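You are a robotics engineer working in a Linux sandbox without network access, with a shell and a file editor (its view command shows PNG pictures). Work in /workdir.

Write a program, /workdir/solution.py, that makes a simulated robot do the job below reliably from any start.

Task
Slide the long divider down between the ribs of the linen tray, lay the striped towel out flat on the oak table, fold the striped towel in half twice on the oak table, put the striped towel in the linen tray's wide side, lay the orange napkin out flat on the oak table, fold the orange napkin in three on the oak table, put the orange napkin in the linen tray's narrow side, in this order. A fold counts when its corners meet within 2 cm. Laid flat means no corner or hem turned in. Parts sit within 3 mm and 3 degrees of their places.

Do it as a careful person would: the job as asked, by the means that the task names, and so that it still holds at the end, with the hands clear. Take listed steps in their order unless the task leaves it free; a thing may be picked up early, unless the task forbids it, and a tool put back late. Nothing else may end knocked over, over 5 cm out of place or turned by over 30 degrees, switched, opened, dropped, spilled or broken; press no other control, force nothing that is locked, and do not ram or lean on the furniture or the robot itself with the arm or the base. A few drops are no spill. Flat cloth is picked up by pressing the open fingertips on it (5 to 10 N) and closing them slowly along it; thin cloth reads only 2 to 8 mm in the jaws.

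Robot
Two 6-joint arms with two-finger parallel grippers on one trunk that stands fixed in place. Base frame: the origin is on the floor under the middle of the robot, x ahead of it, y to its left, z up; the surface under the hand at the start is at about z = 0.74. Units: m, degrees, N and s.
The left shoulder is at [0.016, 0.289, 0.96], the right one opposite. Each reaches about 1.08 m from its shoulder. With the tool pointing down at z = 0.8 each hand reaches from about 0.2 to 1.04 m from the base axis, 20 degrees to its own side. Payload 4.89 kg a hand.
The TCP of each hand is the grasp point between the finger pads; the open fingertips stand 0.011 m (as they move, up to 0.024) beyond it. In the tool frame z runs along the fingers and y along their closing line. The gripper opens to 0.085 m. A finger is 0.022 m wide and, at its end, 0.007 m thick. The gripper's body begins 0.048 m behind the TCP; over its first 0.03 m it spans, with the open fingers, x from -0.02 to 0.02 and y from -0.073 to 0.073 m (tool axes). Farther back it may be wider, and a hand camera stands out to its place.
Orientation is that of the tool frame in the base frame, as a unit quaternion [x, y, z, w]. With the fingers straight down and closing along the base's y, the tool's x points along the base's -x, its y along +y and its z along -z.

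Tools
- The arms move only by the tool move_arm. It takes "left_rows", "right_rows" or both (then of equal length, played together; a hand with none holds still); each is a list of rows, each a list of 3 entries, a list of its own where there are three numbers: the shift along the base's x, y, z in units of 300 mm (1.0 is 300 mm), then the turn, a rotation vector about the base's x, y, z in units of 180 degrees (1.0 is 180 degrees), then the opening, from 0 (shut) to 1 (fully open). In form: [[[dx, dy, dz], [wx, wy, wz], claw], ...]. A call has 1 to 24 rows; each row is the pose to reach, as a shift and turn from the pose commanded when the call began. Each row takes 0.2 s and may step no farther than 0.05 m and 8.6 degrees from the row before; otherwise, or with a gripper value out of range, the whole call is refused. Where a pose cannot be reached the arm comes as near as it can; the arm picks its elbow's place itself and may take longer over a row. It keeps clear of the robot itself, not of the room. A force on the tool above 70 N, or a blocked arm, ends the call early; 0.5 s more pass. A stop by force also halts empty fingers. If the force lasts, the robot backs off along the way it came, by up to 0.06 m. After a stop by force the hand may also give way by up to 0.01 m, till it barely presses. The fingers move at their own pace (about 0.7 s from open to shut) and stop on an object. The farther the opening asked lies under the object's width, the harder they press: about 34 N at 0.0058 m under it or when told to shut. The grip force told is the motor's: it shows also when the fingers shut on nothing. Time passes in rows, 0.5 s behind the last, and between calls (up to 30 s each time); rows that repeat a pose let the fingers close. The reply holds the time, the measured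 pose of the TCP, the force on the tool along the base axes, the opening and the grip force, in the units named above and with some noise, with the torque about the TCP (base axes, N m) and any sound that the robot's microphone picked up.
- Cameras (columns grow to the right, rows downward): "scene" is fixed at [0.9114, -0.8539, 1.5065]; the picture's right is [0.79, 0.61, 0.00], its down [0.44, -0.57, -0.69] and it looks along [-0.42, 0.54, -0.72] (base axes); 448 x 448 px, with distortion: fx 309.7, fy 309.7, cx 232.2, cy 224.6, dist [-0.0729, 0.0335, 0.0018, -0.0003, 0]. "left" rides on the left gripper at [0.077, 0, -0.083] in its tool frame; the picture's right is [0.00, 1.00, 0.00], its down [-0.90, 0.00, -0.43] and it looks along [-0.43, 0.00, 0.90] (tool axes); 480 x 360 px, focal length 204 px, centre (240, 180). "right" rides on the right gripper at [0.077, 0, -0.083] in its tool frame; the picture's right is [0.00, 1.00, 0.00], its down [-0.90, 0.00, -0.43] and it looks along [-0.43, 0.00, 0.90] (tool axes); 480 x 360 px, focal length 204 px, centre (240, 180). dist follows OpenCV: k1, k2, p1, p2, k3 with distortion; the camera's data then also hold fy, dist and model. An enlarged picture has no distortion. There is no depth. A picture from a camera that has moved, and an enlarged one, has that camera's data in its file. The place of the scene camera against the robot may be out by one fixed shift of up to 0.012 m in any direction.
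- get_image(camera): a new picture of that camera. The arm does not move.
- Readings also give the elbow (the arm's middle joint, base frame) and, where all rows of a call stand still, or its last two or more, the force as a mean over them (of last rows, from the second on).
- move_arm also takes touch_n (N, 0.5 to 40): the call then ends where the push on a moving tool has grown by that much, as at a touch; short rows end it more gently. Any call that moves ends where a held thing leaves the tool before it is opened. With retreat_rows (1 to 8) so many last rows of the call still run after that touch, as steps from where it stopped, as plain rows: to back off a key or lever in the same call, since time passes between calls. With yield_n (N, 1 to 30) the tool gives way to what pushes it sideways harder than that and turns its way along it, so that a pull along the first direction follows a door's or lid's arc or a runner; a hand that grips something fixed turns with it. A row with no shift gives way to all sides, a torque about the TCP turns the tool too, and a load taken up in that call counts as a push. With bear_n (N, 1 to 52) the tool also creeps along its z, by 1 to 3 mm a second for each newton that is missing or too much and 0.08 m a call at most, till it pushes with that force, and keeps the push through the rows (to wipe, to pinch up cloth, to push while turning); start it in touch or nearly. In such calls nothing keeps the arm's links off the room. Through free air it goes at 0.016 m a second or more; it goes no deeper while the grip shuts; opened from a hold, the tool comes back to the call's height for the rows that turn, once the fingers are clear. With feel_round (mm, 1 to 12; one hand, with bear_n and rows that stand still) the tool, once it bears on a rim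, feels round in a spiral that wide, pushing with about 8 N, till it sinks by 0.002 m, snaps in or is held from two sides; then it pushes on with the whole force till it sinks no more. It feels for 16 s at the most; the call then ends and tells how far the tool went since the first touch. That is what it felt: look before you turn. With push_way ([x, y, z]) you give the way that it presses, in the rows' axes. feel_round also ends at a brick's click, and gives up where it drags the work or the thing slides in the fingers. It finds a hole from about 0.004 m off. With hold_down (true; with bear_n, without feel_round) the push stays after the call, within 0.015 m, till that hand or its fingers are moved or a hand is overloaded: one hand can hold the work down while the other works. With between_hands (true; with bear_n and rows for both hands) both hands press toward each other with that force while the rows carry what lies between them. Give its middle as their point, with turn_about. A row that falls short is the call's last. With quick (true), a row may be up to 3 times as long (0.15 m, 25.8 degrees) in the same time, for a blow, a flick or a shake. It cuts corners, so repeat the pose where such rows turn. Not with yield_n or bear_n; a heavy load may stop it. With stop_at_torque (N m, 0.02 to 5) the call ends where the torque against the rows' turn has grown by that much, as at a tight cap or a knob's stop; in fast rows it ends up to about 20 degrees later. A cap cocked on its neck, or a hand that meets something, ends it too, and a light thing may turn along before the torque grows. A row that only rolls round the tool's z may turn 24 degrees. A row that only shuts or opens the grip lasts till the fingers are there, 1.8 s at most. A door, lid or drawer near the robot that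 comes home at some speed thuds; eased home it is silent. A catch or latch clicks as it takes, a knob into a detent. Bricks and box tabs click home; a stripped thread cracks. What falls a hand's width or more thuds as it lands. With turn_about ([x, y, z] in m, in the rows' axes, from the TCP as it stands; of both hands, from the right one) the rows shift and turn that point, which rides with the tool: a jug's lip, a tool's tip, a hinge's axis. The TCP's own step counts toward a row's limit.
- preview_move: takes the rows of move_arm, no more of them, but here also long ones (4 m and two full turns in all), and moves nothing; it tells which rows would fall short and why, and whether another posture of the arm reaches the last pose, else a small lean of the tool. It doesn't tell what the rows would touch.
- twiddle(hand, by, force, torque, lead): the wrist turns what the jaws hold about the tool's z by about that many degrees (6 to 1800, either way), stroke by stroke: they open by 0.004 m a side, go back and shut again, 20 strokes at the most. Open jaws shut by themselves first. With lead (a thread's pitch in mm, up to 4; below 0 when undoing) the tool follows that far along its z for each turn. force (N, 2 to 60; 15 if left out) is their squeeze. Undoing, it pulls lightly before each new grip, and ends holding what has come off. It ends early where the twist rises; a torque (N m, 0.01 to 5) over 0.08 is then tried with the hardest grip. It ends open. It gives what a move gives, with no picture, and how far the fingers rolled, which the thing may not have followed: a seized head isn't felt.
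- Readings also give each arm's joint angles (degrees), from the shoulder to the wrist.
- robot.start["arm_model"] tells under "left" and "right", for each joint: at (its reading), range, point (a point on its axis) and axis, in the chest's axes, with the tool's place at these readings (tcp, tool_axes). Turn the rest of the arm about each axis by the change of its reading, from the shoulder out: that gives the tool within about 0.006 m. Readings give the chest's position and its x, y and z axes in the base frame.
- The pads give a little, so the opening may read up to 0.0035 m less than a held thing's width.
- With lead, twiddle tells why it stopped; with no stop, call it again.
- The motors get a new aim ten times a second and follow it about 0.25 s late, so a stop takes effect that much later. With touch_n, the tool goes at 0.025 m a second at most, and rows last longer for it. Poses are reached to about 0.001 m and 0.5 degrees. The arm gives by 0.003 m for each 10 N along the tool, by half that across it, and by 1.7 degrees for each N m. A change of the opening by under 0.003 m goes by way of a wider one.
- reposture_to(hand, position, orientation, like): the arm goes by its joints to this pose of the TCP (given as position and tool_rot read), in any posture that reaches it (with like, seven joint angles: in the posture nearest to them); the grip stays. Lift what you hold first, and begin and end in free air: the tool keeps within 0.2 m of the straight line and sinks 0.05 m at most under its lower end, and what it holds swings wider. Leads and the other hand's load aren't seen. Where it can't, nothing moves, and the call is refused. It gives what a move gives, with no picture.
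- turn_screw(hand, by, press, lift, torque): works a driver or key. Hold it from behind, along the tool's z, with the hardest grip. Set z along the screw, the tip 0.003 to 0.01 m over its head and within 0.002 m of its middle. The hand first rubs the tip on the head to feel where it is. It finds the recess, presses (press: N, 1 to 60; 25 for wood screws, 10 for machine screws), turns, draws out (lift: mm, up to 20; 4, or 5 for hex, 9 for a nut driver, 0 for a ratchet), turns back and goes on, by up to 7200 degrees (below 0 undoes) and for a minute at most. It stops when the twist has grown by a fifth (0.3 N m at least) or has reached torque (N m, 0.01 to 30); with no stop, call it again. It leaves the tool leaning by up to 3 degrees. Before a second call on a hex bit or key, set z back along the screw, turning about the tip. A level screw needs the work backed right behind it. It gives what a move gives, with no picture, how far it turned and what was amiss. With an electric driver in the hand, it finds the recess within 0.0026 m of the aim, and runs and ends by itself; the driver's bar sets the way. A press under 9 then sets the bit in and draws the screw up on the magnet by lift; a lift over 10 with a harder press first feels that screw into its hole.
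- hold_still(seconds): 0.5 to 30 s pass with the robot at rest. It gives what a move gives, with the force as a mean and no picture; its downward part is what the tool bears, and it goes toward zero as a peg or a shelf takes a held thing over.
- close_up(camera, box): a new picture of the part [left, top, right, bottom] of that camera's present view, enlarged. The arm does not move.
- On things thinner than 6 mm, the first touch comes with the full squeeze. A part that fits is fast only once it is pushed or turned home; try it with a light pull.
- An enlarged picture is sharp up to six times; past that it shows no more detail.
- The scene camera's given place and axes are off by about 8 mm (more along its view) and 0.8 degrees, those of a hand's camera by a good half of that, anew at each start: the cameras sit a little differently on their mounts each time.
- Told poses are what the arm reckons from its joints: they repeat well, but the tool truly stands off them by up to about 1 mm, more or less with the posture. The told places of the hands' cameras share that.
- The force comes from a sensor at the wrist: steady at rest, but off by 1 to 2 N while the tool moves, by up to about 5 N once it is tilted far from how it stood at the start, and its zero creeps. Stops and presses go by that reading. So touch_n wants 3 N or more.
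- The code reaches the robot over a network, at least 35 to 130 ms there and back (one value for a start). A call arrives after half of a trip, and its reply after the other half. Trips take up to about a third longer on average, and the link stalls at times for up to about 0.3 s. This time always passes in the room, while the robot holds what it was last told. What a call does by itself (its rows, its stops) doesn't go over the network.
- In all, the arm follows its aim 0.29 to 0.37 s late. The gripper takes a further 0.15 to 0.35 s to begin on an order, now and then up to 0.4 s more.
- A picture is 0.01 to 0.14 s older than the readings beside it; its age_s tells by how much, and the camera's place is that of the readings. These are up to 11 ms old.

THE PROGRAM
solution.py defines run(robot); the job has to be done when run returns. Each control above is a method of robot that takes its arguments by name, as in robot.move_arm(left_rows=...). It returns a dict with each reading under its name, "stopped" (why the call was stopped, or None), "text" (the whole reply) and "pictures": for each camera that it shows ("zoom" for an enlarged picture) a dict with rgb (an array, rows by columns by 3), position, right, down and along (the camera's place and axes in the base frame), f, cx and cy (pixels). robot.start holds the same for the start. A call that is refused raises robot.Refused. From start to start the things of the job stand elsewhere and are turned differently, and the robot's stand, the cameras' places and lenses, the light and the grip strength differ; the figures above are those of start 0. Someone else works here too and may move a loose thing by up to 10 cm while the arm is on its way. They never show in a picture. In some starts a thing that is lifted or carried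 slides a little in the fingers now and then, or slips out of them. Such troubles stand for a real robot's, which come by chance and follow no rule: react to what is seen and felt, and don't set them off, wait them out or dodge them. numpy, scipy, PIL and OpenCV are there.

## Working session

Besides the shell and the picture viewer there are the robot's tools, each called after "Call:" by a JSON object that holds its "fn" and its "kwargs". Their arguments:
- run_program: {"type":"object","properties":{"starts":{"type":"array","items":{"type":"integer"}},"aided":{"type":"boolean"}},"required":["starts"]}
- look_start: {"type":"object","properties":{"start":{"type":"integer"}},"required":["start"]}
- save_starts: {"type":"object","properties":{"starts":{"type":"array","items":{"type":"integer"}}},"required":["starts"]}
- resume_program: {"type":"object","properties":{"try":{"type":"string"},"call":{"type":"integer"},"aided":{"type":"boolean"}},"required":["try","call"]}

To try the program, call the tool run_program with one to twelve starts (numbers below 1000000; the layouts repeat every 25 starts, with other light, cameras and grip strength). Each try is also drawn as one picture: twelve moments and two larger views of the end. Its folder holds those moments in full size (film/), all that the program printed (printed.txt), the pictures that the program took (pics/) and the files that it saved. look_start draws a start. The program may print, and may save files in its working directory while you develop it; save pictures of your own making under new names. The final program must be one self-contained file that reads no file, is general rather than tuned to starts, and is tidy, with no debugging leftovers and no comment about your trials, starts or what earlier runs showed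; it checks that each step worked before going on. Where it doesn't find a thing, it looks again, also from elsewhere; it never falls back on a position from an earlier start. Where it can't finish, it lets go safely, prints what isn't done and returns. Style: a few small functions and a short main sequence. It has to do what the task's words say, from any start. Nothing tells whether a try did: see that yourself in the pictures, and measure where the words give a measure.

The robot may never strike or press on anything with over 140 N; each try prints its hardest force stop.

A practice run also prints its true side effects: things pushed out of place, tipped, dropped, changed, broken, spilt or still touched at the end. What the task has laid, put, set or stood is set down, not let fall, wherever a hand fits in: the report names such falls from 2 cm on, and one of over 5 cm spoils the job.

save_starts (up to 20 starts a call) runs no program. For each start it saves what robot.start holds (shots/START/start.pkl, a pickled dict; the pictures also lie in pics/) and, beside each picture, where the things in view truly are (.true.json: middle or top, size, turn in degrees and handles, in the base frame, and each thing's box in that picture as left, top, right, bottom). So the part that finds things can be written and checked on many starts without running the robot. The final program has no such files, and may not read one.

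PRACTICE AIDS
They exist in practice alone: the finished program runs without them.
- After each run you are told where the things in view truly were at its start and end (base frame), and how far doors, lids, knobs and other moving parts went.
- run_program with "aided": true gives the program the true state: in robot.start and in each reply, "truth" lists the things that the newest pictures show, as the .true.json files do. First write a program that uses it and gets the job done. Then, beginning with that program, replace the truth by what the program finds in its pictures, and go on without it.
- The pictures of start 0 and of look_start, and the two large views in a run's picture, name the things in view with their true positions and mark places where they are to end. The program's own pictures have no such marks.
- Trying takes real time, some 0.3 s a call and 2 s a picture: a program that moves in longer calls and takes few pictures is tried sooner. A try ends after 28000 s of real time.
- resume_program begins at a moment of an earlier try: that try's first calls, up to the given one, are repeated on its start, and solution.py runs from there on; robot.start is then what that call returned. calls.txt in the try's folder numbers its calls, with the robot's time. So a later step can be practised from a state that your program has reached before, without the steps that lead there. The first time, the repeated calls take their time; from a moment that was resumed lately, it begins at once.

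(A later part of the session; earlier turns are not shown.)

View /tmp/f3.png

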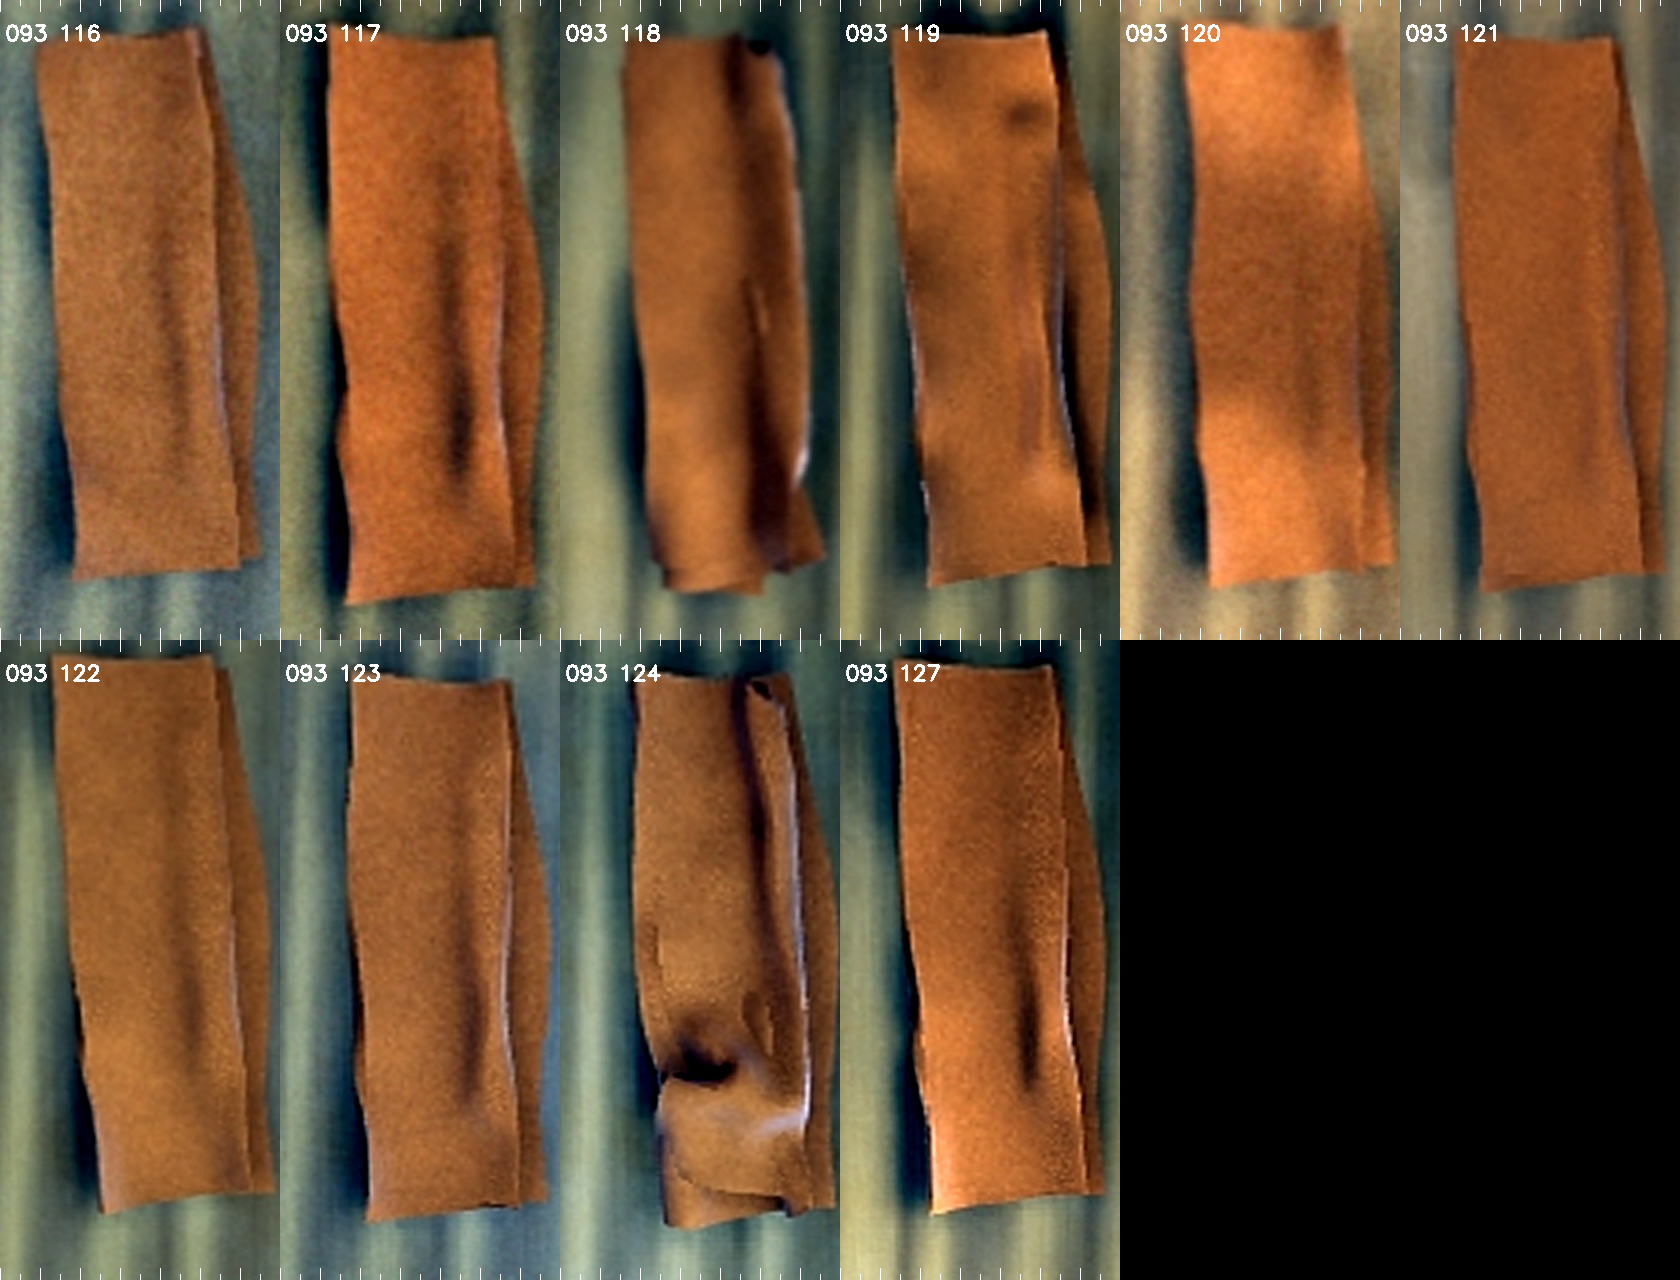

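View /tmp/end.png

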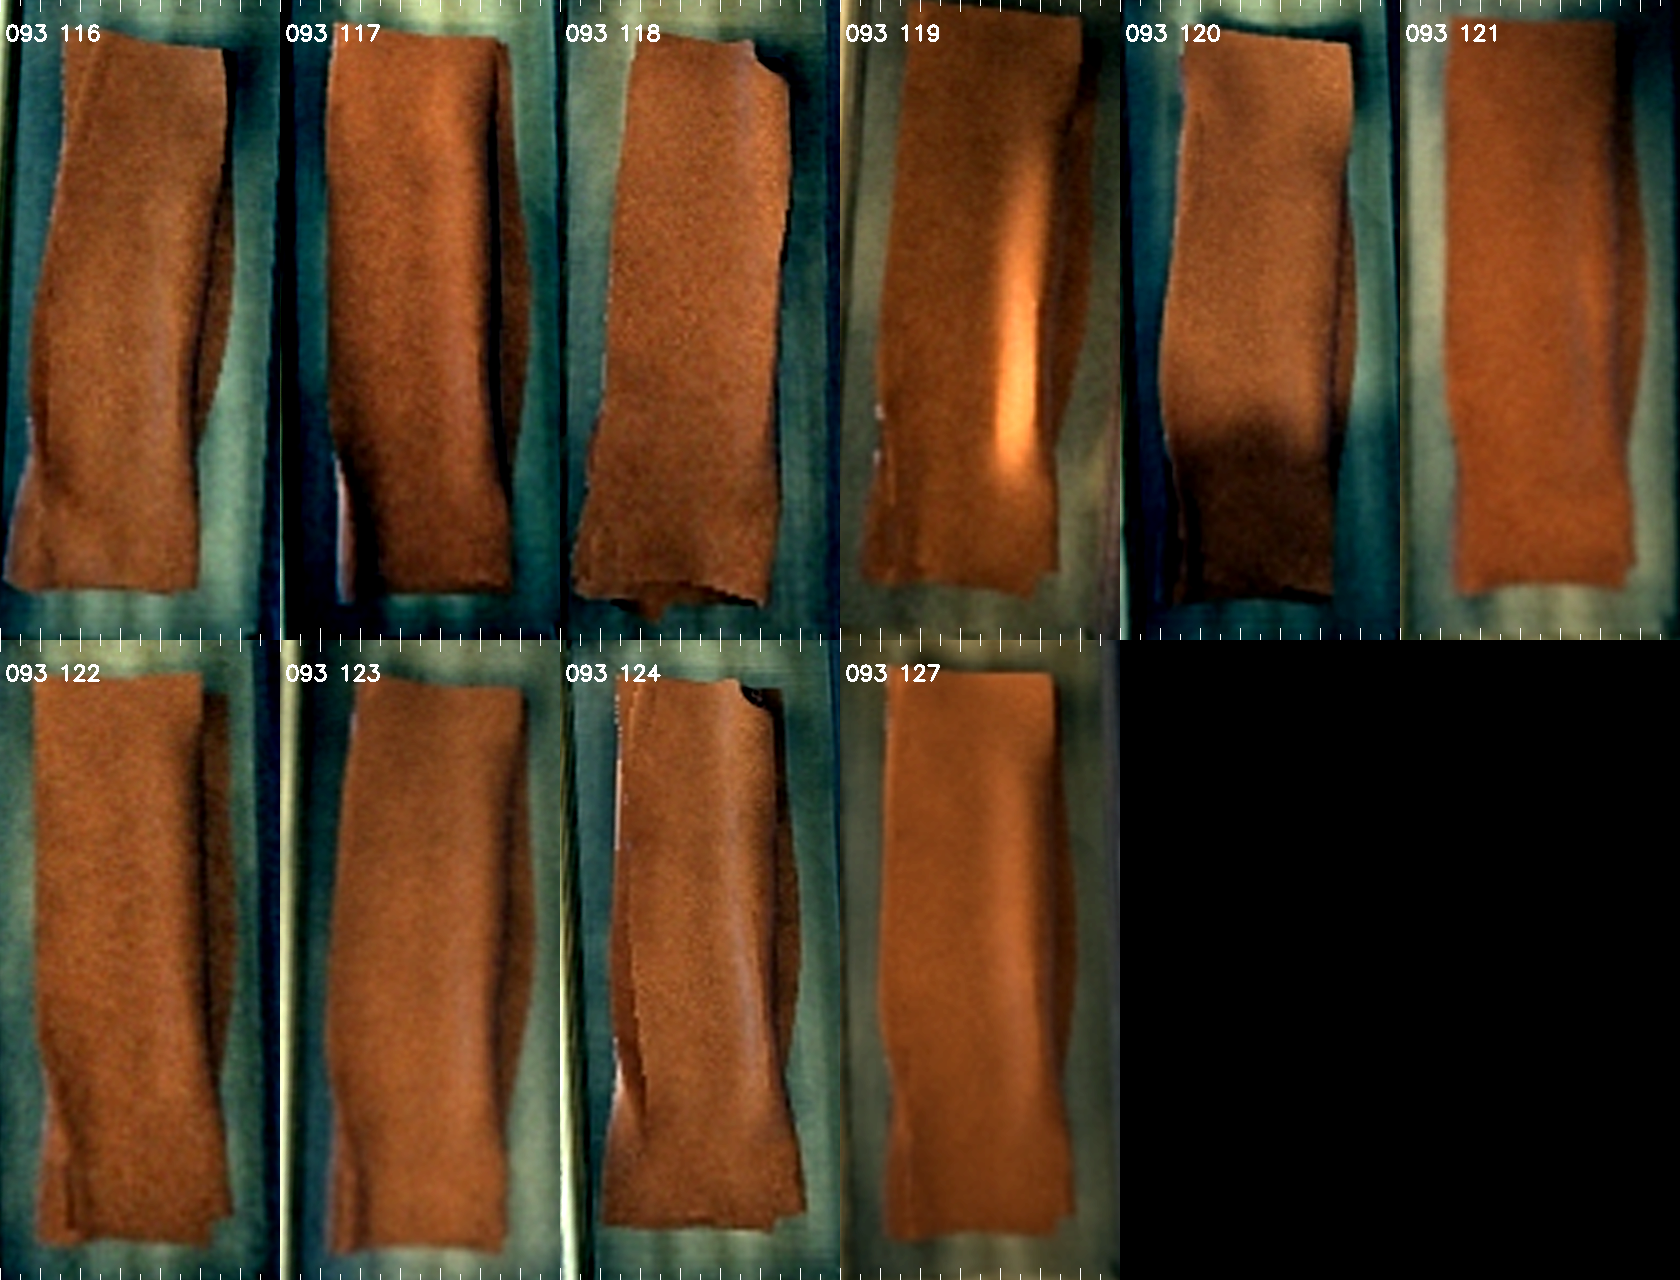

